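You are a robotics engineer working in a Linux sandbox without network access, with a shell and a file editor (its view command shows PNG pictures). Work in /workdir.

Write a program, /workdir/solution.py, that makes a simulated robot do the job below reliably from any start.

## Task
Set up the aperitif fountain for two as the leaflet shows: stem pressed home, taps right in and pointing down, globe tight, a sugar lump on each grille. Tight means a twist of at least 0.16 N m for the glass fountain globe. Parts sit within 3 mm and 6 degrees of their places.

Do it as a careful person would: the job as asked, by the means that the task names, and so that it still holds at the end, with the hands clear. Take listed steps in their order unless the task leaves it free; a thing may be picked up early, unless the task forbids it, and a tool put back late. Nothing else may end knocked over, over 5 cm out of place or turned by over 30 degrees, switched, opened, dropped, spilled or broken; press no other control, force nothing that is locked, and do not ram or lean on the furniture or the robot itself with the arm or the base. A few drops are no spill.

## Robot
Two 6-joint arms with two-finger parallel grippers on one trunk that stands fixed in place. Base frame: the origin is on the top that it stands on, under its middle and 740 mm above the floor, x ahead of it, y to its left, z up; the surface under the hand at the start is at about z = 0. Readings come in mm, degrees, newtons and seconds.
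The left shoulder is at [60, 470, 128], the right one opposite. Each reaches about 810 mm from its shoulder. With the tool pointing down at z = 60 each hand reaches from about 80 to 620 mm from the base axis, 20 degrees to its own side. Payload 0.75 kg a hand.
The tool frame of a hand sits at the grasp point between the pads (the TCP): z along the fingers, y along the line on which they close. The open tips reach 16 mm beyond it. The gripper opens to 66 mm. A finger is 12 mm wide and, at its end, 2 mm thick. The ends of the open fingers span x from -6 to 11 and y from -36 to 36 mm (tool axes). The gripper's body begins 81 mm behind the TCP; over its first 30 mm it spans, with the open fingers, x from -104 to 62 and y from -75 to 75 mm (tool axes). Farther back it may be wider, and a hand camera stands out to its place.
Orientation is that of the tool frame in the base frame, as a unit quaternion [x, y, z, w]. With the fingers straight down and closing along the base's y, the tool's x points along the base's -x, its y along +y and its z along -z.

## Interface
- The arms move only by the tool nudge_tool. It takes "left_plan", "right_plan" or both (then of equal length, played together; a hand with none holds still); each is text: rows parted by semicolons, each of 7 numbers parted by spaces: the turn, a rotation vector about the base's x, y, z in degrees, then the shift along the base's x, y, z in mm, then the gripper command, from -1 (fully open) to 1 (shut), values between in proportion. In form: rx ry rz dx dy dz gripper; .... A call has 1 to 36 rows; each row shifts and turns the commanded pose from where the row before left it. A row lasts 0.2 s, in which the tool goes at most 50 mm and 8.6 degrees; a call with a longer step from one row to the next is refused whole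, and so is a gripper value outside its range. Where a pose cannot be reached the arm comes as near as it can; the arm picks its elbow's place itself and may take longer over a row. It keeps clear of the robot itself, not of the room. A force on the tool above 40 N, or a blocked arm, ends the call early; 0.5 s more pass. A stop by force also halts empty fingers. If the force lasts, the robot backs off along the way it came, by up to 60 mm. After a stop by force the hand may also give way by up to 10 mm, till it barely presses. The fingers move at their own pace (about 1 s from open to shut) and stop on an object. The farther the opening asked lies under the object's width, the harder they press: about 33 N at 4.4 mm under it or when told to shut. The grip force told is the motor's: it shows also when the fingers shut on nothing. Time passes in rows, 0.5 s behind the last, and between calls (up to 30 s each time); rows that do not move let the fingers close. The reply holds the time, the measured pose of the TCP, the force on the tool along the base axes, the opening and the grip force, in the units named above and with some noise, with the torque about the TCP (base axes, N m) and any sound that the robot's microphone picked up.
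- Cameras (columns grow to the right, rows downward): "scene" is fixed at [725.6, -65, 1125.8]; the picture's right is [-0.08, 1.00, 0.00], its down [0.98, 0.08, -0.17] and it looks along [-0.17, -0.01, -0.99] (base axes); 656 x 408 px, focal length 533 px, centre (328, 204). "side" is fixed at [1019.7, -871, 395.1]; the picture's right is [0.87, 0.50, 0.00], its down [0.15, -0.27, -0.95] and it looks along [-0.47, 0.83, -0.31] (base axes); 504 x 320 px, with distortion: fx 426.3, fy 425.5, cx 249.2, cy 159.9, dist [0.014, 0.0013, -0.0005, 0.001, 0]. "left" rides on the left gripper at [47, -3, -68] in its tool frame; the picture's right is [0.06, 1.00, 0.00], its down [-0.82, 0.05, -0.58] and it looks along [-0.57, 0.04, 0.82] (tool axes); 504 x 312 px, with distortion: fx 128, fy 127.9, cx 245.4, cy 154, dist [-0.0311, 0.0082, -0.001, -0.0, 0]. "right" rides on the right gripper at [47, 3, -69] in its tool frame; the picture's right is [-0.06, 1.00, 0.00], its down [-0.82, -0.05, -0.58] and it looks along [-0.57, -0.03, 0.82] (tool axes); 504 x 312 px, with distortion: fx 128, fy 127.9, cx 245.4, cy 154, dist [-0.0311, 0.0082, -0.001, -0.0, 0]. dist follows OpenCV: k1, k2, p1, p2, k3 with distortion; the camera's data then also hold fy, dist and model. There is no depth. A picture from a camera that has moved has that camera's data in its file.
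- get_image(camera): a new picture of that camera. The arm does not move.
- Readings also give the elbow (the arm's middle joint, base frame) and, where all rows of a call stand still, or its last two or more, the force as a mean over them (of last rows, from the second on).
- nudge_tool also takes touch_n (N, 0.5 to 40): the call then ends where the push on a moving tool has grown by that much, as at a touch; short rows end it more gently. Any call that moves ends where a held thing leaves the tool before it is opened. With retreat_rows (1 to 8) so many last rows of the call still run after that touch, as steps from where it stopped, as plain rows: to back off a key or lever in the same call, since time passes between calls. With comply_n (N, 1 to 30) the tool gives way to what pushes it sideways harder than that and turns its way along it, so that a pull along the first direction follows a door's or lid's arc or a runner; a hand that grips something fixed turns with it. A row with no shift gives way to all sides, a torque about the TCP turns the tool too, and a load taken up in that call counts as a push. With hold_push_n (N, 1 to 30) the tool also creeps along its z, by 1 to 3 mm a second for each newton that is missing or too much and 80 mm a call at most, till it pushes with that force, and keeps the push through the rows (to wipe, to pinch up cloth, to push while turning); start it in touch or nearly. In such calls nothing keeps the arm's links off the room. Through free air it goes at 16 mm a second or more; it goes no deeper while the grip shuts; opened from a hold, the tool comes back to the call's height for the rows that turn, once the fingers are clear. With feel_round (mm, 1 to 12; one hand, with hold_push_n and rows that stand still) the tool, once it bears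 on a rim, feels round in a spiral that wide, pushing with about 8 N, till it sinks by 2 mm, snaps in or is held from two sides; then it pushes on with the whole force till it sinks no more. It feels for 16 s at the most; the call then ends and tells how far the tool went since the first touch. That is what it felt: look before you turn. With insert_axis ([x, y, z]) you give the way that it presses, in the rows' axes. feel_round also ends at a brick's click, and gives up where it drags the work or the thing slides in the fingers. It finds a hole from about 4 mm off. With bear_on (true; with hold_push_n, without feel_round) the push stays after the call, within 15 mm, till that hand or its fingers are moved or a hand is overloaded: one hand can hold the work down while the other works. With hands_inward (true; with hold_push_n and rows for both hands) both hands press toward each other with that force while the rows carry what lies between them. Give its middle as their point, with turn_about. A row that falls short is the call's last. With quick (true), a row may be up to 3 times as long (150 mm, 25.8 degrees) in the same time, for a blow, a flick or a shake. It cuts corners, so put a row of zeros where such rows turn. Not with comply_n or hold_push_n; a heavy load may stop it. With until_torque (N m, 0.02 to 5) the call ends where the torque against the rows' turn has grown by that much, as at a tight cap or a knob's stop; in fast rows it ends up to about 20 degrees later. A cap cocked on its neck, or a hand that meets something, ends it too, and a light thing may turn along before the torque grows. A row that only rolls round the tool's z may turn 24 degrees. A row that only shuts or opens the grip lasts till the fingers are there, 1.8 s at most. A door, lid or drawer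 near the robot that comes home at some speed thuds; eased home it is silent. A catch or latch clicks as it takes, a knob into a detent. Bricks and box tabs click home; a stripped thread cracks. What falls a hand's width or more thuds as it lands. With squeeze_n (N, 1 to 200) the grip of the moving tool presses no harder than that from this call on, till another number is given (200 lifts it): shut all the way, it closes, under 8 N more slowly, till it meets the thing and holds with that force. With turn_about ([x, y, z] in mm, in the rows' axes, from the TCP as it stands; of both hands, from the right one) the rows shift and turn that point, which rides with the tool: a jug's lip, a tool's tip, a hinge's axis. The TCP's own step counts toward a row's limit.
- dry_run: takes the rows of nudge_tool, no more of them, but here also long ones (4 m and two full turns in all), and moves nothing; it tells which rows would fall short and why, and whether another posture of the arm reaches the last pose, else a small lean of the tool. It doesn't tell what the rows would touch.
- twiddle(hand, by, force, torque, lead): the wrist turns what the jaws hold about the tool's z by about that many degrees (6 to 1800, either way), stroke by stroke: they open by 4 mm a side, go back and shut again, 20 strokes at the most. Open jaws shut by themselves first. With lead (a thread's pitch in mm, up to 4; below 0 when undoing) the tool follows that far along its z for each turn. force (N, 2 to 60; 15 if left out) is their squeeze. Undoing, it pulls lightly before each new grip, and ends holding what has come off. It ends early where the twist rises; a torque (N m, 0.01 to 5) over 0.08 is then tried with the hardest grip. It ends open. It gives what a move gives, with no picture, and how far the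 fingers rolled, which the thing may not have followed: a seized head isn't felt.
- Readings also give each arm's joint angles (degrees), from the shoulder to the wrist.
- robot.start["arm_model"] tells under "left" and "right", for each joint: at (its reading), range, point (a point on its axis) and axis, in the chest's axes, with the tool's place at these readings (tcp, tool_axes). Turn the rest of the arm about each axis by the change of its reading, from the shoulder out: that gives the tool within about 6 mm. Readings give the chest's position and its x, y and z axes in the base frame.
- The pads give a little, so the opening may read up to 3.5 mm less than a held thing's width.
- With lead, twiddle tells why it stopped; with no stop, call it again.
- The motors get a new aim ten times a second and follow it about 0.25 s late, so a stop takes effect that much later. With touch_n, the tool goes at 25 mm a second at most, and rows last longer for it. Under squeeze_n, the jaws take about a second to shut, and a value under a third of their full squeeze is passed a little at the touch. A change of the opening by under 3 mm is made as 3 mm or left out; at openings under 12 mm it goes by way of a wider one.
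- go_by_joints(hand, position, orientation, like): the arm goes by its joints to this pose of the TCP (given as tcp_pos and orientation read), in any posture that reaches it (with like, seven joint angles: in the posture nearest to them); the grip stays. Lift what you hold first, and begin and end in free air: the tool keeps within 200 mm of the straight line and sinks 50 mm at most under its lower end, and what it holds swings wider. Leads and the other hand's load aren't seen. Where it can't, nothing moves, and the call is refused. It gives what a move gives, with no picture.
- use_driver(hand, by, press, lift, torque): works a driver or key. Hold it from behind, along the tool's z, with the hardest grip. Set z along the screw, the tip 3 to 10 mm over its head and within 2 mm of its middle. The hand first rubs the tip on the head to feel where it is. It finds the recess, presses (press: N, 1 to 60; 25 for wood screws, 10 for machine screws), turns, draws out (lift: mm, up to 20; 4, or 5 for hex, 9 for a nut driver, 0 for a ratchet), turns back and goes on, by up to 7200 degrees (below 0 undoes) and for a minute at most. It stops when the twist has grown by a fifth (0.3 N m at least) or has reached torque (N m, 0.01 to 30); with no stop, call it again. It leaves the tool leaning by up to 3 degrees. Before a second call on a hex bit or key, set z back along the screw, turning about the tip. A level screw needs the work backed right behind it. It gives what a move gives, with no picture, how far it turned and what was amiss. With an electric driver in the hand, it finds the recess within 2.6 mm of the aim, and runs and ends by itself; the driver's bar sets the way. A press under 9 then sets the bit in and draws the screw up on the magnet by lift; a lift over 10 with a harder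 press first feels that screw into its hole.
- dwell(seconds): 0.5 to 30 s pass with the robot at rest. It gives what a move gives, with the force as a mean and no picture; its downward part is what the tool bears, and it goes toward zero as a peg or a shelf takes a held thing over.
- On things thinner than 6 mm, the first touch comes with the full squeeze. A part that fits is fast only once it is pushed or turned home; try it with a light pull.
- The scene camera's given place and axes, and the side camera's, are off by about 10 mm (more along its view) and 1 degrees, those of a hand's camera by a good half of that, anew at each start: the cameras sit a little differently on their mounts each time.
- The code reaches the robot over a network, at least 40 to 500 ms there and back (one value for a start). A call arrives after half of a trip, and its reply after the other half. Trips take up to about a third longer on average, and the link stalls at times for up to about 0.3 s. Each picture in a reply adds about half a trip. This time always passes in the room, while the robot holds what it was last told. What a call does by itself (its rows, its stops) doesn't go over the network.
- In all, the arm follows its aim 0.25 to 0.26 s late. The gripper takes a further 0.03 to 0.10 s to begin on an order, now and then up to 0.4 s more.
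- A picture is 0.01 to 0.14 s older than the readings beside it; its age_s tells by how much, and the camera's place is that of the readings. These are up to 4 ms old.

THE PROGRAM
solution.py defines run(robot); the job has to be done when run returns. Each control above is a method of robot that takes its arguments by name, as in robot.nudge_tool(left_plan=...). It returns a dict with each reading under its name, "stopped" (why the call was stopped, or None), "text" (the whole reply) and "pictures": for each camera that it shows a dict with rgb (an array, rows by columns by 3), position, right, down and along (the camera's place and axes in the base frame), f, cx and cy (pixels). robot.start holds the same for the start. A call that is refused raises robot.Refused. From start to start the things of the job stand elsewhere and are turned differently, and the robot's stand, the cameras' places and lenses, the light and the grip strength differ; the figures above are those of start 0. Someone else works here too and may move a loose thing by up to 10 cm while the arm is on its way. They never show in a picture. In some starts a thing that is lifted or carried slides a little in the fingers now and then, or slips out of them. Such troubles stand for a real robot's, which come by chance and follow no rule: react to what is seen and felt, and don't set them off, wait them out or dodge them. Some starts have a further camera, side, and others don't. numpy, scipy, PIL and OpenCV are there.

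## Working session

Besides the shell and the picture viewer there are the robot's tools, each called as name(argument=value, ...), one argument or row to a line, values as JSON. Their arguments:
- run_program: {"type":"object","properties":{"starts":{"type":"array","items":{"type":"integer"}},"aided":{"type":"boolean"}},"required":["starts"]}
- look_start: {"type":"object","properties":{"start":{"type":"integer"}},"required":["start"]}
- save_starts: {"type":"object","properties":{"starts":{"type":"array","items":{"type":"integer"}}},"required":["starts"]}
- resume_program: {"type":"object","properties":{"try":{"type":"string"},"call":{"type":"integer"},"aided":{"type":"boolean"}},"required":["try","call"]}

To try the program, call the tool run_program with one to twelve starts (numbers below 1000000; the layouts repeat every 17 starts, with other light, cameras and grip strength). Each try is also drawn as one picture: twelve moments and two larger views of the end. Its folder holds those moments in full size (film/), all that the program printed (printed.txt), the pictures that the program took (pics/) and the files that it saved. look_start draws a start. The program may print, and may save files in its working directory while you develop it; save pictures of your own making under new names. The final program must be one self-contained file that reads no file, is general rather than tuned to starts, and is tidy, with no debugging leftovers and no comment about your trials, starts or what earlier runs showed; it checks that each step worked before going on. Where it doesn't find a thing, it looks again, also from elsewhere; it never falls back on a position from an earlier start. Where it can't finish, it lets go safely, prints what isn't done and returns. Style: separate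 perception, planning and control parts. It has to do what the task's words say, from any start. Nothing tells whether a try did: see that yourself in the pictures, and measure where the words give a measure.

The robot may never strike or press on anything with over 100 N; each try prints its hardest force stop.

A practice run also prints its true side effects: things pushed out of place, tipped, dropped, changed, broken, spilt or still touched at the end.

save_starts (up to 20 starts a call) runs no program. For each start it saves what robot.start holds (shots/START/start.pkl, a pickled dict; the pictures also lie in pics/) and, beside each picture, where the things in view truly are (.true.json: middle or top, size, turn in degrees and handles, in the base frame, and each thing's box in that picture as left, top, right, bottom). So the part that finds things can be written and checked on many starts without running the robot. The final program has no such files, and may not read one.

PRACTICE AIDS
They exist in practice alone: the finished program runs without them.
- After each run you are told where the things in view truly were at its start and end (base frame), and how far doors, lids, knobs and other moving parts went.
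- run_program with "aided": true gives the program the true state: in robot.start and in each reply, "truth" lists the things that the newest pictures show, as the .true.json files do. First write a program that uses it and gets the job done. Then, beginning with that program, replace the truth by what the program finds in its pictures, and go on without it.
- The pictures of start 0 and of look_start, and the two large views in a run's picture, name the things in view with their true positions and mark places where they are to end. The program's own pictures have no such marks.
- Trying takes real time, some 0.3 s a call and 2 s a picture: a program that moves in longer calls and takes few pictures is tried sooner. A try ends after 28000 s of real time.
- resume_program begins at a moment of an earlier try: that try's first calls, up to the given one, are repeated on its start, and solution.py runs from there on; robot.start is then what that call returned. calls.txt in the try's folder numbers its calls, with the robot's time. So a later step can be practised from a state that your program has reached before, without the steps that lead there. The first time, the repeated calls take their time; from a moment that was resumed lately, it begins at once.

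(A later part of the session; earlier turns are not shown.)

```bash
cd /workdir && cat exp/common.py exp/a1.py build.sh dev.py ov.py tools_show.py t5.py; cat runs/013_start3/trace.txt | cut -c1-220 | head -150
```

```text
import pickle,time,traceback,os,io
np.set_printoptions(precision=2,suppress=True,linewidth=200)
def things_of(e): return e['truth'] if isinstance(e['truth'],list) else e['truth']['things']
KINDS={k.name:k for k in (PLINTH,LEAFLET,STEM,GLASS,GRILLE,LUMP,TAP,KEY,GLOBE,*BOARDS.values())}
BY_WORD=dict(stem=STEM,glass=GLASS,grille=GRILLE,lump=LUMP,tap=TAP,key=KEY,globe=GLOBE)
OUT=[]
def say(*a):
    s=' '.join(('%.2f'%x if isinstance(x,(float,np.floating)) else str(x)) for x in a)
    open('trace.txt','a').write(s+'\n')
class Spy:
    """dev wrapper: counts and logs calls"""
    def __init__(s,robot): s.r=robot; s.start=robot.start; s.Refused=robot.Refused; s.n=0; s.log=[]; s.truth=None
    def __getattr__(s,name):
        def call(**k):
            r=getattr(s.r,name)(**k); s.n+=1
            if 'truth' in r and name=='get_image': s.truth=things_of(r)
            s.log.append((s.n,name,k,{a:b for a,b in r.items() if a not in('pictures',)}))
            if name!='get_image':
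                extra=[l for l in r['text'].split('\n') if not l.startswith(('left_','right_','t:','chest'))]
                extra=[l for l in extra if l.strip()]
                extra=[l for l in extra if 'joints allow' not in l]
                if extra or r.get('stopped'): say('  #',s.n,extra)
            return r
        return call
class Pk(pickle.Pickler):
    def persistent_id(s,o):
        if isinstance(o,Spy): return 'robot'
        if isinstance(o,Kind) and o.name in KINDS: return 'k'+o.name
        if isinstance(o,Shape):
            for k in KINDS.values():
                if o is k.shape: return 's'+k.name
        if isinstance(o,type) and o.__name__ in globals() and globals()[o.__name__] is o and o.__module__==Kind.__module__: return 'c'+o.__name__
    def reducer_override(s,o):
        if type(o).__module__==Kind.__module__ and not isinstance(o,type) and hasattr(o,'__dict__') and not callable(o):
            return object.__new__,(type(o),),{k:v for k,v in o.__dict__.items() if k not in('_responses','tints','standout')}
        return NotImplemented
def unpk(f,robot):
    class U(pickle.Unpickler):
        def persistent_load(s,i):
            return robot if i=='robot' else KINDS[i[1:]] if i[0]=='k' else KINDS[i[1:]].shape if i[0]=='s' else globals()[i[1:]]
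    return U(open(f,'rb')).load()
def checkpoint(w,tag,*more):
    os.makedirs('ck',exist_ok=True); Pk(open('ck/%04d_%s.pkl'%(w.robot.n,tag),'wb')).dump((w.robot.n,w,*more)); say('== checkpoint',w.robot.n,tag)
def overlay(room,P,n):
    os.makedirs('ov',exist_ok=True); k=2.4
    im=cv2.resize(np.clip(P.rgb[...,::-1],0,255).astype(np.uint8),None,fx=k,fy=k,interpolation=cv2.INTER_CUBIC)
    P.pose=room.cameras[P.camera].pose()
    for b in room.bodies:
        if b.known and b.kind is not LEAFLET:
            for p in Edges(P,b.shape,b.pose(),room.blockers(P.camera,b),spacing=3).pixels:
                cv2.circle(im,(int(((p[0]+.5)*k-.5)*16),int(((p[1]+.5)*k-.5)*16)),14,(0,255,0) if b.seen() else (0,0,255) if b.match else (255,0,255),-1,cv2.LINE_AA,4)
    cv2.imwrite('ov/%04d_%s.jpg'%(n,P.camera),im,[1,80])
_look=Worker.look
def look(w,camera,bodies=None):
    t=time.time(); P=_look(w,camera,bodies)
    say('  look',w.robot.n,camera,' '.join('%s:%.2f'%(b.kind.name.split()[-1],b.match) for b in w.room.bodies if b.match is not None and b.known),'(%.1fs)'%(time.time()-t))
    overlay(w.room,P,w.robot.n); return P
Worker.look=look
def traced(cls,name,fn):
    f=getattr(cls,name)
    def g(*a,**k):
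        r=f(*a,**k); fn(r,*a,**k); return r
    setattr(cls,name,g)
def state(h):
    r=h.reply; s=h.side
    return 'F',np.array(r[s+'_contact_force']),'T',np.array(r[s+'_ft_torque']),'gap',h.tool.gap,'sur',h.command-h.linkage.joints-h.leads(h.linkage.joints).mean(0)
traced(Hand,'glide',lambda r,h,goal,*a,**k:say('    glide',h.robot.n,h.side[0],'miss',difference(h.tool.pose(),goal).round(1),'push',float(norm(h.push)),*state(h)))
traced(Hand,'travel',lambda r,h,goal,*a,**k:say('    travel',h.robot.n,h.side[0],'q',h.linkage.joints.round(0),'miss',difference(h.tool.pose(),goal).round(1) if goal.ndim>1 else ''))
traced(Hand,'set_jaws',lambda r,h,*a,**k:say('    jaws',h.robot.n,a,'gap',h.tool.gap,'grip',h.reply[h.side+'_gripper_force']))
def true_of(w,part):
    c=[t for t in w.robot.truth or [] if 'size' in t and not t['name'].startswith('board') and t['name'].split()[-1]==part.kind.name.split()[-1]]
    if not c: return 'no truth'
    t=min(c,key=lambda t:norm(t['centre']-part.middle())); return t['centre'],t['yaw'],t['tilt'],'est',part.middle(),float(heading(part.pose()[:3,0])),float(angle_between(part.pose()[:3,2],Z))
def rel(part,seat): return difference(inverse(seat.pose())@part.pose()@shift(FITS[part.kind].tip),shift(FITS[part.kind].tip))
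def aided_setup(w):
    room=w.room
    for h in w.hands.values(): h.command_directly(Hand.PARKED)
    for s in SIDES: say('mount',room.calibrate_mount(w.photograph(s)))
    P=w.photograph('scene'); T=[t for t in w.robot.truth if 'size' in t]; sg=[2,2,.1,.05,.05,1]
    T+=[t for t in things_of(w.robot.start) if 'size' in t and t['name'] not in [u['name'] for u in T]]; say([t['name'].split()[-1] for t in T])
    for t in T:
        n=t['name']; pose=shift(np.array(t['centre'])*[1,1,0])@turn(Z,t['yaw'])
        if n.startswith('board'): room.add(BOARDS['left' if 'stem' in n else 'right'],pose,sg)
        elif 'plinth' in n: room.add(PLINTH,pose,sg)
        elif 'leaflet' in n: room.add(LEAFLET,pose@turn(Z,-90)@shift(96*X),sg)
    room.clutter.append((Balls(np.array([[326,-576,0]]),np.array([120])),np.eye(4)))
    room.see(P)
    for t in T:
        k=BY_WORD.get(t['name'].split()[-1])
        if k and not t['name'].startswith('board'):
            spot=np.array(t['centre'],float); spot[2]=room.ground(spot)
            pose,_,m,_=search_pose(k,spot,[(P,room.blockers('scene'))],3); b=room.add(k,pose,[3,3,3,6,6,6]); say(k.name,m,*true_of(w,b))

def run(robot):
    spy=Spy(robot)
    try: main(spy)
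    except Exception: traceback.print_exc(); say(traceback.format_exc())
    pickle.dump(spy.log,open('log.pkl','wb'))
def main(robot):
    ck=open('/workdir/exp/resume.txt').read().split()
    if ck: robot.n,w=unpk(ck[0],robot)[:2]; room=w.room; room.read(robot.start)
    else:
        w=Worker(robot); room=w.room; aided_setup(w)
        plinth=[b for b in room.bodies if b.kind is PLINTH][0]
        tr=plan_plinth(room,plinth)
        if tr: say('drag',tr.side,tr.cost,place(tr.goal)); w.drag(plinth,tr); say('dragged',*true_of(w,plinth)); w.park(tr.side)
    plinth=[b for b in room.bodies if b.kind is PLINTH][0]
    for kind,hostkind,locs in STEPS:
        while True:
            seats=[Seat(h,l) for h in room.bodies if h.kind is hostkind for l in locs if not any(b.seat and b.seat.host is h and np.allclose(b.seat.local,l) for b in room.bodies)]
            parts=[b for b in room.bodies if b.kind is kind and not b.seat]
            if not parts: break
            checkpoint(w,kind.name.split()[-1])
            for part in parts:
                if not part.inspected: w.inspect(part); say('inspected',kind.name,*true_of(w,part))
            plans=[[(plan_seating(room,p,s),p,s) for s in seats] for p in parts]; say('costs',np.array([[x[0].cost for x in r] for r in plans]))
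            pairs=min(([plans[i][j] for i,j in enumerate(o)] for o in itertools.permutations(range(len(seats)))),key=lambda ps:sum(min(p[0].cost,20) for p in ps))
            tr,part,seat=max(pairs,key=lambda p:p[0].cost if p[0].side else -1); fit=FITS[kind]
            say('plan',tr.side,tr.cost,tr.width,'tilt at goal',float(angle_between((tr.goal@tr.grip)[:3,2],-Z)),'x up',float((tr.goal@tr.grip)[2,0]),place(tr.grip))
            w.park(OTHER[tr.side])
            hand=w.take(part,tr); say('taken',difference(inverse(part.local),tr.grip))
            w.lift(hand,part); say('lifted',difference(inverse(part.local),tr.grip),*true_of(w,part))
            if kind is GLOBE:
                g,sweep=plan_stroke(Space(room,hand.side,alone=True),seat.pose(),inverse(part.local)[None],np.zeros(1)); part.local=inverse(g); say('sweep',sweep)
            w.bring(hand,part,seat); say('brought',rel(part,seat),*true_of(w,part),*true_of(w,plinth)); checkpoint(w,'brought',part,seat,tr)
            if kind is GLOBE: return
            w.insert(hand,part,seat); say('inserted',rel(part,seat))
            w.let_go(hand,part,seat.host); w.back_off(hand)
            for s in SIDES: w.look(s)
            say('released',rel(part,seat),*true_of(w,part),*true_of(w,plinth)); part.seat=seat
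            for s in SIDES: w.park(s)
#!/bin/bash
# ./build.sh [dev files...] -> solution.py
cd /workdir; cat $(ls src/[0-9][0-9]_*.py | LC_ALL=C sort) "$@" > solution.py; python3 -m py_compile solution.py && wc -l solution.py
import glob,pickle,sys,time,json,os
for _f in sorted(glob.glob('/workdir/src/[0-9][0-9]_*.py')): exec(compile(open(_f).read(),_f,'exec'))
np.set_printoptions(precision=2,suppress=True,linewidth=200)
def load(p): return pickle.load(open(p,'rb'))
def start_of(s): return load(f'/workdir/shots/{s}/start.pkl')
def sheet(tiles,cols,fn='/workdir/v/a.jpg'):
    tiles=list(tiles)
    while len(tiles)%cols: tiles.append(tiles[0]*0)
    cv2.imwrite(fn,np.vstack([np.hstack(tiles[i:i+cols]) for i in range(0,len(tiles),cols)]),[1,88])
def zoom(P,uv,half,size,marks=(),gamma=0.85,label=''):
    size=np.broadcast_to(size,2); k=size[0]/(2*half); M=np.array([[k,0,size[0]/2-uv[0]*k],[0,k,size[1]/2-uv[1]*k]])
    im=cv2.warpAffine(P.rgb[...,::-1],M,tuple(int(s) for s in size),flags=cv2.INTER_CUBIC)
    im=np.ascontiguousarray((255*(np.clip(im,0,255)/255.)**gamma).astype(np.uint8))
    for pts,col in marks:
        for p in np.asarray(pts).reshape(-1,2)@M[:,:2].T+M[:,2]:
            if np.all(np.abs(p)<5000): cv2.circle(im,(int(p[0]*16),int(p[1]*16)),18,col,-1,cv2.LINE_AA,4)
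    cv2.putText(im,str(label),(4,16),0,0.5,(0,0,255),1)
    return im
def tcp_read(r,h):
    T=shift(r[h+'_tcp_pos']); T[:3,:3]=Rotation.from_quat(r[h+'_orientation']).as_matrix(); return T
import sys,cv2,glob,numpy as np
run=sys.argv[1]; run=glob.glob('/workdir/runs/'+run+'*')[0]
ims=[]
for n in sys.argv[2:]:
    f=sorted(glob.glob(f'{run}/ov/{int(n):04d}_*.jpg'))[0]; im=cv2.imread(f)
    if 'scene' not in f: im=im[:,200:1000]
    im=cv2.resize(im,(800,749)); cv2.putText(im,f.split('/')[-1],(5,20),0,0.7,(0,0,255),2); ims.append(im)
while len(ims)%2: ims.append(ims[0]*0)
cv2.imwrite('/workdir/v/a.jpg',np.vstack([np.hstack(ims[i:i+2]) for i in range(0,len(ims),2)]),[1,85])
import json,sys
for s in map(int,sys.argv[1:]):
    th={}
    for c in ['scene','side','left','right']:
        try: d=json.load(open(f'shots/{s}/pics/000_{c}.true.json'))
        except: continue
        for t in d['things']:
            th[(t['name'],str(t.get('centre',t.get('top'))))]=t
    print('---',s)
    for t in th.values():
        if 'size' not in t: print('  ',{k:v for k,v in t.items() if k!='box'}); continue
        print('  %-18s'%t['name'][-18:],[int(x) for x in t['centre']],'yaw',int(t['yaw']),'tilt',t['tilt'], t['size'] if t['name'].split()[-1] not in ('plinth','glass','grille','lump','tap','key','stem','globe','leaflet') else '')
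exec(open('/workdir/dev.py').read())
log=load(sys.argv[1]+'/log.pkl'); st=start_of(int(sys.argv[1].split('start')[1]))
print([t['name'] for t in (lambda x:x if isinstance(x,list) else x['things'])(log[4][3]['truth'])])
print(log[37][3]['text']); print(log[41][3]['text'][:300]); print(log[37][3].keys())
arms={s:Arm(st,s) for s in SIDES}; cmd={s:arms[s].tcp(np.array([0,-20,100,0,90,0.])) for s in SIDES}
rows=[]
for n,name,k,r in log:
    if name!='nudge_tool': continue
    if 'leant' in r['text'] and n<30: print(n,[l for l in r['text'].split('\n') if 'leant' in l])
    for s in SIDES:
        if s+'_plan' in k:
            for row in k[s+'_plan'].split(';'):
                v=np.array(row.split(),float); cmd[s]=nudged(cmd[s],np.roll(v[:6],3))
            if r['stopped']: continue
            arm=arms[s]; q=np.delete(r[s+'_joint angles'],2); lead=arm.nearest(cmd[s],q)-q
            J=arm.joint_twists(q)/RAD; p=place(arm.tcp(q)); F=np.array(r[s+'_contact_force']); T=np.array(r[s+'_ft_torque'])
            Jv=J[:3]+np.cross(J[3:].T,p).T
            tau=-(Jv.T@F/1000+J[3:].T@T)
            if 28<=n<=48 or n>160: print(n,s,'lead',lead,'tau',tau,'K',(tau/(lead*RAD)).round(0))
    if r['stopped']:
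        for s in SIDES: cmd[s]=tcp_read(r,s)
mount True
mount True
['plinth', 'glass', 'grille', 'lump', 'tap', 'key', 'glass', 'grille', 'lump', 'tap', 'key', 'stem', 'globe', 'globe', 'stem', 'leaflet']
glass 0.59 [512.0, -185.0, 49.0] 60.00 0 est [ 511.32 -184.33   62.79] -136.66 16.38
grille 0.77 [639.0, -171.0, 16.0] 79.00 0 est [ 637.91 -171.3    17.88] -74.73 6.70
sugar lump 0.80 [595.0, -369.0, 14.0] 131.00 0 est [ 594.89 -365.89   17.21] 129.29 14.88
tap 0.54 [537.0, -297.0, 28.0] -90.00 1 est [ 535.28 -296.93   26.08] -89.72 1.68
key 0.56 [516.0, -478.0, 8.0] -10.00 96 est [ 515.18 -477.55    4.47] -9.35 102.18
glass 0.70 [493.0, 183.0, 49.0] 4.00 0 est [492.47 182.3   52.47] -0.98 1.62
grille 0.96 [618.0, 289.0, 16.0] 176.00 0 est [614.35 290.32  18.95] 119.05 26.67
sugar lump 0.80 [589.0, 454.0, 11.0] 140.00 22 est [586.77 456.1    2.53] 140.13 10.96
tap 0.70 [484.0, 411.0, 18.0] -60.00 15 est [483.73 408.73  21.38] -59.76 15.35
key 0.59 [577.0, 334.0, 16.0] 103.00 96 est [577.32 332.7   19.1 ] 103.22 97.27
stem 0.53 [404.0, 315.0, 20.0] 100.00 89 est [406.91 313.61  28.41] 99.49 88.94
globe 0.84 [391.0, -180.0, 60.0] 124.00 0 est [ 390.62 -181.5    56.27] -1.45 0.22
== checkpoint 5 stem
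    travel 6 l q [ 19.  25.  72.   6. 100.  19.] miss 
  look 7 left plinth:0.68 board:0.38 board:0.68 glass:0.60 grille:0.60 tap:0.50 key:0.47 (1.2s)
    travel 8 l q [-21.  25. 111.  57.  90. -76.] miss 
  look 9 left plinth:0.51 board:0.42 board:0.58 glass:0.54 tap:0.33 glass:0.49 grille:0.36 tap:0.74 key:0.38 globe:0.42 (1.1s)
inspected stem [404.0, 315.0, 20.0] 100.00 89 est [403.75 315.2   21.16] 98.78 89.40
costs [[1.79]]
plan left 1.79 44.00 tilt at goal 60.00 x up 0.87 [  0.    10.53 147.77]
    travel 10 l q [  14.   46.   54.    8.  111. -153.] miss [ 1.2  1.8  0.5  0.  -0.3 -0.1]
  look 11 left plinth:0.57 board:0.65 board:0.60 glass:0.29 tap:0.63 stem:0.52 globe:0.59 (1.0s)
    glide 12 l miss [ 0.1  2.3 -1.4  0.1 -0.  -0.3] push 0.00 F [ 8.3 -2.7 -0.6] T [ 0.05  0.08 -0.02] gap 59.00 sur [ 0.07 -1.17  0.52  0.45 -0.26  0.04]
    glide 13 l miss [ 0.  -1.6  3.1 -0.1  0.1 -0.3] push 0.00 F [-0.7  0.9 -1.8] T [ 0.01 -0.12 -0.02] gap 59.00 sur [ 0.04 -1.11 -0.05  0.2  -0.28  0.27]
    glide 14 l miss [ 0.2  0.6 -0.5  0.1 -0.3 -0. ] push 0.00 F [ 3.3 -0.8  0.2] T [0.01 0.02 0.01] gap 59.00 sur [-0.18 -0.36  0.41 -0.08 -0.01  0.3 ]
    glide 15 l miss [-0.6 -1.3  0.4 -0.1 -0.  -0.1] push 0.00 F [ 7.3 -0.8 -0.8] T [ 0.05  0.09 -0.02] gap 59.00 sur [ 0.07 -1.11  0.43  0.22 -0.25 -0.22]
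    jaws 16 (0, 200) gap 44.10 grip 24.90
taken [ 0.    0.75 -0.88 -0.16  0.    0.  ]
    glide 17 l miss [-1.   0.1 -4.3  0.   0.8 -0.2] push 0.00 F [ 0.2 -0.4 -6.1] T [ 0.04 -0.31  0.  ] gap 43.90 sur [ 0.08 -1.73 -0.45  0.28  0.1   0.47]
  look 18 left plinth:0.62 board:0.64 board:0.71 glass:0.27 tap:0.57 stem:0.62 globe:0.47 (0.9s)
lifted [ 0.16 -0.09  2.42 14.3  -0.1   0.02] [404.0, 313.0, 47.0] 99.00 76 est [403.88 311.32  47.49] 99.10 75.88
    travel 20 l q [ 34.  34.  56.  42.  78. 108.] miss [-0.9 -0.2 -4.3  0.2  0.6 -0.1]
  look 21 left plinth:0.67 board:0.52 board:0.83 glass:0.23 grille:0.75 tap:0.48 glass:0.24 stem:0.66 globe:0.65 (1.1s)
    travel 22 r q [ 30.  21.  91.  56.  54. -59.] miss 
  look 23 right plinth:0.66 board:0.72 glass:0.39 grille:0.72 glass:0.35 grille:0.42 stem:0.55 (1.2s)
    glide 24 l miss [ 0.1  0.2  0.4 -0.  -0.2 -0.3] push 0.00 F [-3.   3.3 -4.8] T [ 0.03  0.12 -0.05] gap 43.90 sur [ 0.19  1.03 -0.32 -0.23 -0.34  0.45]
  look 25 left plinth:0.69 board:0.54 board:0.80 glass:0.17 grille:0.74 tap:0.55 glass:0.21 stem:0.67 globe:0.64 (0.8s)
  look 26 right plinth:0.66 board:0.56 board:0.71 glass:0.40 grille:0.74 glass:0.28 grille:0.45 stem:0.57 (0.9s)
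brought [ 0.2  -3.29 23.02 -0.81 -0.45 -0.04] [446.0, 34.0, 127.0] -12.00 1 est [445.45  33.03 127.91] -12.33 0.99 [447.0, 36.0, 19.0] -12.00 0 est [446.36  34.9   19.1 ] -12.29 0.06
== checkpoint 26 brought
    glide 27 l miss [ 0.3  2.   0.3  0.4 -0.1  0. ] push 0.00 F [-7.1  5.5 -5.9] T [-0.04 -0.03  0.08] gap 43.90 sur [ 0.15  1.29 -0.85  0.01  0.38  0.26]
    glide 28 l miss [ 1.1 -1.   1.  -0.2 -0.6  0.1] push 0.00 F [-3.8  3.2 -4.1] T [ 0.05 -0.06  0.02] gap 43.90 sur [ 0.09  1.23 -0.52  0.35  0.19 -0.07]
    glide 29 l miss [-0.  -0.5 -1.7  0.1  0.3  0. ] push 0.00 F [-0.1 -0.3 -1.6] T [-0.02 -0.14  0.09] gap 43.90 sur [-0.23  1.02  0.39  0.18  0.29  0.15]
    glide 30 l miss [ 0.2  0.4 -2.3 -0.1  0.1 -0.2] push 0.00 F [ 4.1 -3.6 -3. ] T [ 0.    0.06 -0.07] gap 43.90 sur [-0.12 -1.33  0.41 -0.36 -0.3   0.14]
    glide 31 l miss [-0.9 -0.5 -0.7  0.2  0.2 -0.1] push 0.00 F [ 0.9 -0.2 -6. ] T [ 0.01  0.05 -0.06] gap 43.90 sur [ 0.15 -1.38 -0.36 -0.2  -0.14  0.11]
    glide 32 l miss [-0.7 -0.1  1.8 -0.2  0.1 -0.1] push 0.00 F [ 7.3 -3.   0. ] T [ 0.19  0.08 -0.05] gap 43.90 sur [-0.2  -1.25  0.69  0.06 -0.55 -0.26]
    glide 33 l miss [-0.6 -1.6  3.3 -0.8  0.4  0.2] push 0.00 F [ 2.3 -0.8  8.6] T [ 0.2   0.29 -0.09] gap 43.90 sur [ 0.02  1.48  0.59 -1.07 -0.21 -0.39]
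    glide 34 l miss [-0.5 -2.6  5.  -1.   0.4  0.4] push 0.00 F [1.  0.2 9.2] T [ 0.19  0.28 -0.09] gap 43.90 sur [ 0.22  1.45  0.76 -1.28 -0.12 -0.52]
    glide 35 l miss [-1.4 -2.4  4.8 -1.2  0.1 -0.4] push 3.00 F [1.  0.4 8.4] T [-0.32 -0.19  0.06] gap 43.90 sur [ 0.07  1.48  0.7  -1.38  0.28  0.23]
    glide 36 l miss [-1.5 -2.2  4.7 -1.1 -0.  -0.4] push 6.00 F [ 4.6 -2.2 15.2] T [-0.14  0.06 -0.09] gap 43.90 sur [ 0.22  1.57  0.6  -1.34  0.22  0.93]
    glide 38 l miss [ 0.1 -0.5 -2.3 -0.1  0.2 -0.1] push 0.00 F [-5.9  2.8 -5.5] T [-0.13 -0.11  0.07] gap 43.90 sur [-0.09  1.21 -0.75 -0.48  0.48  0.46]
  look 39 left plinth:0.70 board:0.59 board:0.80 glass:0.16 grille:0.75 tap:0.48 glass:0.20 stem:0.61 globe:0.61 (1.0s)
  look 40 right plinth:0.64 board:0.54 board:0.71 glass:0.39 grille:0.75 glass:0.37 grille:0.50 stem:0.55 (1.0s)
    glide 41 l miss [ 1.7  0.6 -0.6 -0.   0.  -0. ] push 0.00 F [ 5.  -3.9 -2.2] T [ 0.09 -0.03 -0.01] gap 43.90 sur [-0.21 -1.36  0.38  0.26 -0.13 -0.11]
    glide 42 l miss [ 1.   0.3 -2.3  0.1  0.   0.2] push 0.00 F [ 7.2 -4.4 -2.7] T [ 0.13  0.02 -0.05] gap 43.90 sur [ 0.26 -1.43  0.37 -0.1  -0.03  0.34]
    glide 43 l miss [-0.7 -0.3 -1.2 -0.  -0.  -0.2] push 0.00 F [-1.4 -0.5 -6.6] T [-0.02 -0.12  0.06] gap 43.90 sur [ 0.18 -1.39 -0.61  0.02  0.38  0.4 ]
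    glide 44 l miss [ 0.2  0.5  1.7 -0.  -0.  -0.2] push 0.00 F [ 1.9  0.2 -4.1] T [ 0.09  0.01 -0.01] gap 43.90 sur [-0.17 -0.28 -0.2  -0.24 -0.02  0.33]
    glide 45 l miss [ 0.3  0.5  0.6  0.2 -0.2 -0. ] push 0.00 F [ 6.9 -4.5 -2.7] T [ 0.05  0.04 -0.11] gap 43.90 sur [ 0.25 -1.33  0.6   0.02 -0.39  0.02]
    glide 46 l miss [ 0.4 -0.9  0.5 -0.3 -0.1 -0.2] push 0.00 F [ 0.6 -0.3 -1.1] T [ 0.17  0.   -0.11] gap 43.90 sur [ 0.02  1.25  0.8   0.1  -0.29 -0.12]
    glide 47 l miss [ 0.4 -1.1  2.2 -0.3 -0.3 -0.1] push 0.00 F [ 6.5 -4.3 -2.1] T [-0.09  0.03  0.  ] gap 43.90 sur [ 0.05 -1.48  1.03 -0.37 -0.48 -0.18]
    glide 48 l miss [ 0.6 -0.1  2.4 -0.2 -0.5 -0.4] push 0.00 F [ 5.6 -5.5 -2. ] T [-0.03  0.07 -0.07] gap 43.90 sur [-0.18 -1.36  0.92 -0.24 -0.51  0.1 ]
    glide 49 l miss [ 1.4 -0.2  1.  -0.4 -0.3  0.4] push 0.00 F [ 5.4 -2.2 -1.6] T [ 0.13 -0.08 -0.08] gap 43.90 sur [0.24 0.36 0.33 0.02 0.23 0.35]
    glide 50 l miss [-0.5 -0.5 -1.2  0.1 -0.1 -0.4] push 0.00 F [ 2.  -1.5 -1.8] T [ 0.1   0.05 -0.08] gap 43.90 sur [ 0.19  1.18  0.64  0.29 -0.45  0.11]
    glide 51 l miss [-0.2 -0.2  0.2 -0.3  0.   0. ] push 0.00 F [ 2.  -0.1  1.9] T [ 0.26  0.06 -0.08] gap 43.90 sur [ 0.21  1.5   0.28 -0.07 -0.13 -0.07]
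    glide 52 l miss [-0.5 -2.1  4.8 -0.8  0.  -0. ] push 0.00 F [2.1 0.3 5.3] T [ 0.22  0.14 -0.05] gap 43.90 sur [ 0.19  1.57  0.81 -0.5  -0.36 -0.24]
    glide 53 l miss [-0.6 -1.   5.  -0.5  0.2 -0.1] push 4.67 F [1.4 1.6 7.3] T [ 0.17  0.18 -0.08] gap 43.90 sur [ 0.21  1.51  1.05 -0.14 -0.77 -0.46]
    glide 54 l miss [-0.  -0.6  4.8 -0.5  0.   0. ] push 9.33 F [ 0.5  1.1 12.2] T [ 0.16  0.19 -0.05] gap 43.90 sur [ 0.24  1.55  0.93 -0.1  -0.63 -0.46]
    glide 55 l miss [-0.7 -0.8  4.2 -0.4 -0.1 -0.4] push 14.00 F [ 0.4  1.  16.6] T [ 0.06  0.22 -0.03] gap 43.90 sur [ 0.22  1.51  0.97  0.11 -0.75 -0.29]
  # 56 ['heard: snap']
    glide 56 l miss [ 1.8  2.9  4.2 -0.   0.   0.3] push 14.00 F [ 0.4  6.9 20.3] T [-0.14  0.32  0.05] gap 43.90 sur [ 0.6   1.68  0.81  0.28 -0.76 -0.6 ]
inserted [ 2.4  -8.17 -0.96 -2.81 -0.75 -0.14]
    jaws 59 (52.9,) gap 52.90 grip 0.00
    glide 60 l miss [ 1.2  1.3  6.1 -0.4 -0.4  0.4] push 0.00 F [ 0.8 -0.1 -2.5] T [-0.02 -0.06  0.08] gap 52.90 sur [-0.03 -0.97 -0.19 -0.33  0.2   0.09]
  look 61 left plinth:0.63 board:0.55 board:0.70 glass:0.16 grille:0.74 tap:0.45 glass:0.24 grille:0.74 stem:0.48 globe:0.63 (0.7s)
  look 62 right plinth:0.67 board:0.58 board:0.68 glass:0.38 grille:0.73 glass:0.40 grille:0.60 tap:0.48 stem:0.39 (0.7s)
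released [ 4.27 -5.97  0.21 -2.13 -1.99 -0.33] [447.0, 36.0, 104.0] -13.00 0 est [447.1   31.78 105.  ] -12.57 2.98 [447.0, 36.0, 19.0] -12.00 0 est [446.37  34.82  19.1 ] -12.28 0.06
    travel 63 l q [ -0. -21. 100.   0.  90.  -0.] miss 
    travel 64 r q [ -0. -20. 100.   0.  90.  -0.] miss 
== checkpoint 64 glass
    travel 65 r q [ 21.  27.  70.  21.  77. 105.] miss 
  look 66 right board:0.60 grille:0.57 lump:0.79 tap:0.48 key:0.42 globe:0.75 (0.8s)
    travel 67 r q [   1.   31.   93.   74.   76. -124.] miss 
  look 68 right plinth:0.59 board:0.87 board:0.60 grille:0.64 tap:0.58 glass:0.26 tap:0.09 stem:0.51 globe:0.56 (1.0s)
inspected glass [512.0, -185.0, 49.0] 60.00 0 est [ 511.71 -188.48   50.13] -2.73 2.12
    travel 69 l q [  44.   28.   69.  -19.   81. -100.] miss 
  look 70 left plinth:0.63 board:0.41 board:0.72 grille:0.65 tap:0.69 (0.7s)
    travel 71 l q [   4.   30.   95.   70.   78. -119.] miss 
  look 72 left plinth:0.65 board:0.39 board:0.82 glass:0.34 grille:0.46 tap:0.26 grille:0.75 stem:0.44 globe:0.71 (0.9s)
inspected glass [493.0, 183.0, 49.0] 4.00 0 est [492.74 180.61  48.46] 4.06 3.63
costs [[0.04 1.22]
 [0.43 0.  ]]
plan right 0.04 51.70 tilt at goal 59.94 x up 0.87 [ 0.93 -3.48 68.77]
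    travel 73 l q [ -0. -20. 100.   0.  90.  -0.] miss 
    travel 75 r q [ 11.  20. 108.  82.  49.  61.] miss [ 0.6  0.2  1.1  0.2 -0.  -0.2]
  look 76 right plinth:0.64 board:0.62 board:0.73 glass:0.55 grille:0.68 tap:0.49 glass:0.58 grille:0.60 stem:0.51 globe:0.78 (0.8s)
    glide 77 r miss [-0.4  1.8  0.1 -0.2 -0.1  0.2] push 0.00 F [-3.4 -0.9  0.9] T [0.02 0.03 0.03] gap 66.00 sur [ 0.05  1.13 -0.4   0.46  0.03 -0.46]
    glide 78 r miss [ 0.6  0.2  0.2  0.  -0.1  0. ] push 0.00 F [-2.3 -1.5  2.2] T [0.07 0.05 0.1 ] gap 66.00 sur [ 0.08  1.13 -0.37  0.28 -0.18 -0.33]
    jaws 79 (0, 18) gap 50.00 grip 14.50
taken [-0.24  0.91  0.43  0.08  0.02  0.  ]
    glide 80 r miss [-0.9  0.8 -1.1 -0.   0.2 -0. ] push 0.00 F [-0.2  0.7 -4.4] T [-0.06 -0.05 -0.14] gap 50.00 sur [-0.14 -1.1  -0.65 -0.46  0.32  0.39]
  look 81 right plinth:0.64 board:0.53 board:0.70 glass:0.47 grille:0.62 tap:0.50 glass:0.50 grille:0.63 tap:0.55 stem:0.58 globe:0.76 (1.0s)
lifted [-0.1  -0.26  2.6  -7.26  0.01  0.2 ] [512.0, -184.0, 93.0] 60.00 0 est [ 514.06 -182.94   93.24] -33.03 8.01
    travel 82 r q [ 34.  51.  46.  55.  62. 102.] miss [ 0.1 -1.7 -0.6  0.1  0.1 -0.2]
  look 83 right plinth:0.68 board:0.77 glass:0.53 glass:0.55 grille:0.69 tap:0.49 key:0.43 stem:0.35 (0.9s)
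    travel 84 l q [  35.   17.  103.   57.   27. -130.] miss 
  look 85 left plinth:0.65 board:0.56 glass:0.26 grille:0.49 tap:0.22 glass:0.90 stem:0.52 globe:0.44 (1.1s)
    glide 86 r miss [-1.2 -0.3 -2.6 -0.3 -0.1  0.3] push 0.00 F [ 6.9  5.1 -1.9] T [-0.04  0.08  0.11] gap 50.00 sur [ 0.09 -1.42  0.41  0.43 -0.28 -0.07]
  look 87 right plinth:0.68 board:0.75 glass:0.61 glass:0.56 grille:0.68 tap:0.71 key:0.40 stem:0.35 (0.8s)
  look 88 left plinth:0.64 board:0.54 glass:0.29 grille:0.49 glass:0.77 stem:0.51 globe:0.41 (1.1s)
brought [ 0.66 -0.18  7.58  0.75 -0.7   0.22] [513.0, 16.0, 70.0] 80.00 8 est [515.06  19.09  68.28] -11.99 1.02 [447.0, 36.0, 19.0] -12.00 0 est [446.66  34.58  19.16] -12.22 0.08
== checkpoint 88 brought
    glide 89 r miss [-1.3  2.3 -1.9  0.2  0.2  0.1] push 0.00 F [-5.3 -3.5 -0.5] T [ 0.06 -0.07 -0.13] gap 50.00 sur [ 0.06  1.23 -0.46 -0.52  0.23  0.48]
    glide 90 r miss [-1.3 -0.7 -3.2 -0.6  0.8  0.2] push 0.00 F [ 2.1  1.5 -3.3] T [ 0.05 -0.09 -0.07] gap 50.00 sur [-0.13 -1.57  0.84  0.03 -0.48 -0.44]
    glide 91 r miss [ 0.6 -0.8  0.9  0.1 -0.  -0.4] push 0.00 F [ 6.5  4.2 -2.4] T [-0.05  0.08  0.11] gap 50.00 sur [-0.11 -1.28  0.3   0.34 -0.01 -0.48]
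    glide 92 r miss [-0.   1.3  0.9 -0.1 -0.6  0. ] push 0.00 F [-3.3 -3.6 -0.1] T [ 0.02 -0.03 -0.09] gap 50.00 sur [-0.06  1.45 -0.54  0.03  0.58 -0.28]
    glide 93 r miss [-1.1  0.7 -3.  -0.   0.9  0. ] push 0.00 F [-0.8 -0.4  0.1] T [ 0.03 -0.04  0.03] gap 50.00 sur [-0.13  1.    0.3   0.04  0.04  0.03]
    glide 94 r miss [-0.9 -0.5  2.6  0.4 -0.1 -0. ] push 0.00 F [ 7.2  5.1 -0.8] T [0.   0.08 0.09] gap 50.00 sur [-0.08 -0.93 -0.04 -0.06 -0.28 -0.11]
    glide 95 r miss [ 0.8  1.   4.4  0.3 -0.5 -0.1] push 0.00 F [-4.4 -1.8  2.1] T [ 0.06 -0.08 -0.02] gap 50.00 sur [-0.02  1.7  -0.32 -0.26  0.24  0.29]
    glide 96 r miss [ 0.3  0.7  4.6  1.  -0.4  0.4] push 2.00 F [5.2 2.3 8. ] T [-0.05 -0.19  0.04] gap 50.00 sur [ 0.01  1.66  0.43 -0.74  0.31  0.82]
    glide 98 r miss [-0.1  0.6  3.2  0.1 -0.1  0. ] push 0.00 F [ 0.6  1.  -3. ] T [ 0.07 -0.07 -0.13] gap 50.00 sur [ 0.11 -1.33 -0.23 -0.3   0.12  0.33]
  look 99 right plinth:0.71 board:0.76 glass:0.63 glass:0.60 grille:0.71 tap:0.60 key:0.40 stem:0.33 (0.8s)
  look 100 left plinth:0.63 board:0.49 glass:0.23 grille:0.43 tap:0.14 glass:0.76 stem:0.53 globe:0.44 (0.9s)
    glide 101 r miss [-2.8  1.6 -2.8 -0.2  0.1  0.3] push 0.00 F [1.8 0.1 1.1] T [-0.06  0.06  0.12] gap 50.00 sur [-0.06  1.46  0.15  0.36 -0.21 -0.21]
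    glide 102 r miss [-2.1  1.8  2.9  0.5  0.5 -0.2] push 0.00 F [ 0.8  1.4 -3.8] T [ 0.03 -0.05 -0.11] gap 50.00 sur [-0.25 -1.16 -0.64 -0.14  0.35 -0.  ]
    glide 103 r miss [-0.5 -0.2 -0.2 -0.1 -0.4  0.4] push 0.00 F [-5.7 -3.1 -0.8] T [0.04 0.03 0.  ] gap 50.00 sur [-0.15  1.46 -0.55 -0.33  0.18  0.21]
    glide 104 r miss [ 0.5 -0.1 -0.8  0.1  0.6 -0.4] push 0.00 F [ 1.  -0.7  1.5] T [-0.09  0.08  0.12] gap 50.00 sur [-0.09  1.26  0.65  0.19 -0.33 -0.21]
    glide 105 r miss [ 0.7  0.9  2.7  0.8  0.4 -0.5] push 0.00 F [2.9 0.4 5.5] T [-0.1  0.1  0.1] gap 50.00 sur [ 0.25  1.5   0.56 -0.56 -0.25 -0.44]
    glide 106 r miss [ 1.   1.5  4.4  0.8  0.2 -0.6] push 0.00 F [3.  1.4 8.9] T [0.   0.01 0.04] gap 50.00 sur [ 0.22  1.65  0.49 -1.18  0.24 -0.51]
    glide 107 r miss [ 0.6  1.4  4.9  0.9 -0.2 -0.1] push 2.00 F [7.2 4.2 9.6] T [ 0.02 -0.03 -0.05] gap 50.00 sur [ 0.15  1.66  0.57 -1.13  0.49 -0.  ]
    glide 109 r miss [ 0.1 -0.   1.  -0.2 -0.3 -0.1] push 0.00 F [-0.2  0.1 -3.3] T [ 0.02 -0.03 -0.07] gap 50.00 sur [-0.25 -1.23 -0.54 -0.03  0.5   0.25]
  look 110 right plinth:0.69 board:0.76 glass:0.49 glass:0.57 grille:0.72 tap:0.60 key:0.38 stem:0.35 (0.9s)
  look 111 left plinth:0.65 board:0.51 glass:0.28 grille:0.45 glass:0.75 stem:0.51 globe:0.42 (0.9s)
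    glide 112 r miss [-0.8  2.1  1.1 -0.1 -0.2  0.4] push 0.00 F [ 7.   4.8 -1.9] T [-0.06  0.06  0.1 ] gap 50.00 sur [-0.21 -1.42  0.7   0.5  -0.44 -0.34]
    glide 113 r miss [-1.4 -0.   0.3  0.3  0.1  0.2] push 0.00 F [ 7.3  4.  -1.6] T [-0.03  0.06  0.11] gap 50.00 sur [-0.19 -1.33  0.33 -0.01 -0.44  0.07]
    glide 114 r miss [ 0.3 -0.6 -0.9 -0.2 -0.  -0.2] push 0.00 F [-6.3 -3.9 -0.8] T [ 0.03 -0.05 -0.1 ] gap 50.00 sur [-0.17  1.51 -0.74 -0.26  0.47  0.27]
    glide 115 r miss [ 0.1  0.6  0.2  0.2 -0.   0.2] push 0.00 F [-5.6 -3.7 -1. ] T [ 0.   -0.04 -0.12] gap 50.00 sur [-0.13  1.31 -0.24  0.24  0.17 -0.02]
    glide 116 r miss [ 0.5 -0.6 -0.  -0.2  0.   0. ] push 0.00 F [ 6.4  4.3 -2.1] T [0.03 0.04 0.05] gap 50.00 sur [-0.06 -1.51  0.72 -0.09 -0.49  0.13]
    glide 117 r miss [-1.5  0.7 -1.5  0.1  0.1  0.2] push 0.00 F [-0.2 -2.3  2.2] T [-0.03  0.04  0.05] gap 50.00 sur [ 0.12  1.43  0.31 -0.01 -0.33  0.09]
    glide 118 r miss [-0.5  1.1  2.3  0.5  0.1 -0. ] push 0.00 F [1.2 0.9 6.2] T [-0.12  0.24  0.09] gap 50.00 sur [-0.19  1.68  0.43 -0.99 -0.29 -0.14]
    glide 119 r miss [-0.3  1.6  4.7  0.9  0.1 -0.3] push 0.00 F [0.3 1.3 7.8] T [0.1  0.17 0.02] gap 50.00 sur [-0.21  1.83  0.39 -1.35 -0.1  -0.09]
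    glide 120 r miss [-0.1  1.9  4.9  0.5  0.1  0.2] push 2.00 F [-4.1  0.   3.5] T [ 0.15  0.   -0.08] gap 50.00 sur [-0.27  1.41  0.14 -0.64 -0.05 -0.01]
    glide 122 r miss [-0.1  1.8  3.8  0.2 -0.4  0.2] push 0.00 F [-0.1 -0.8 -2.4] T [ 0.05 -0.04 -0.12] gap 50.00 sur [ 0.08 -1.45  0.06 -0.2   0.16  0.2 ]
  look 123 right plinth:0.70 board:0.75 glass:0.56 glass:0.59 grille:0.69 tap:0.53 key:0.40 stem:0.34 (0.7s)
  look 124 left plinth:0.66 board:0.53 glass:0.23 grille:0.51 tap:0.28 glass:0.76 stem:0.50 globe:0.47 (0.8s)
    glide 125 r miss [-1.2  1.  -2.  -0.1  0.3  0.2] push 0.00 F [0.6 0.6 0.6] T [-0.07  0.05  0.08] gap 50.00 sur [-0.14  1.36  0.69  0.35 -0.59 -0.32]
    glide 126 r miss [ 0.5 -0.2 -0.1  0.2 -0.1  0. ] push 0.00 F [ 6.1  4.2 -1.8] T [-0.09  0.07  0.09] gap 50.00 sur [-0.15 -1.51  0.68  0.19 -0.47 -0.1 ]
    glide 127 r miss [-1.5  0.4  0.3 -0.4  0.1 -0. ] push 0.00 F [ 0.7  0.3 -2.1] T [-0.02 -0.08 -0.09] gap 50.00 sur [ 0.04 -1.04 -0.28 -0.02  0.22 -0.02]
```

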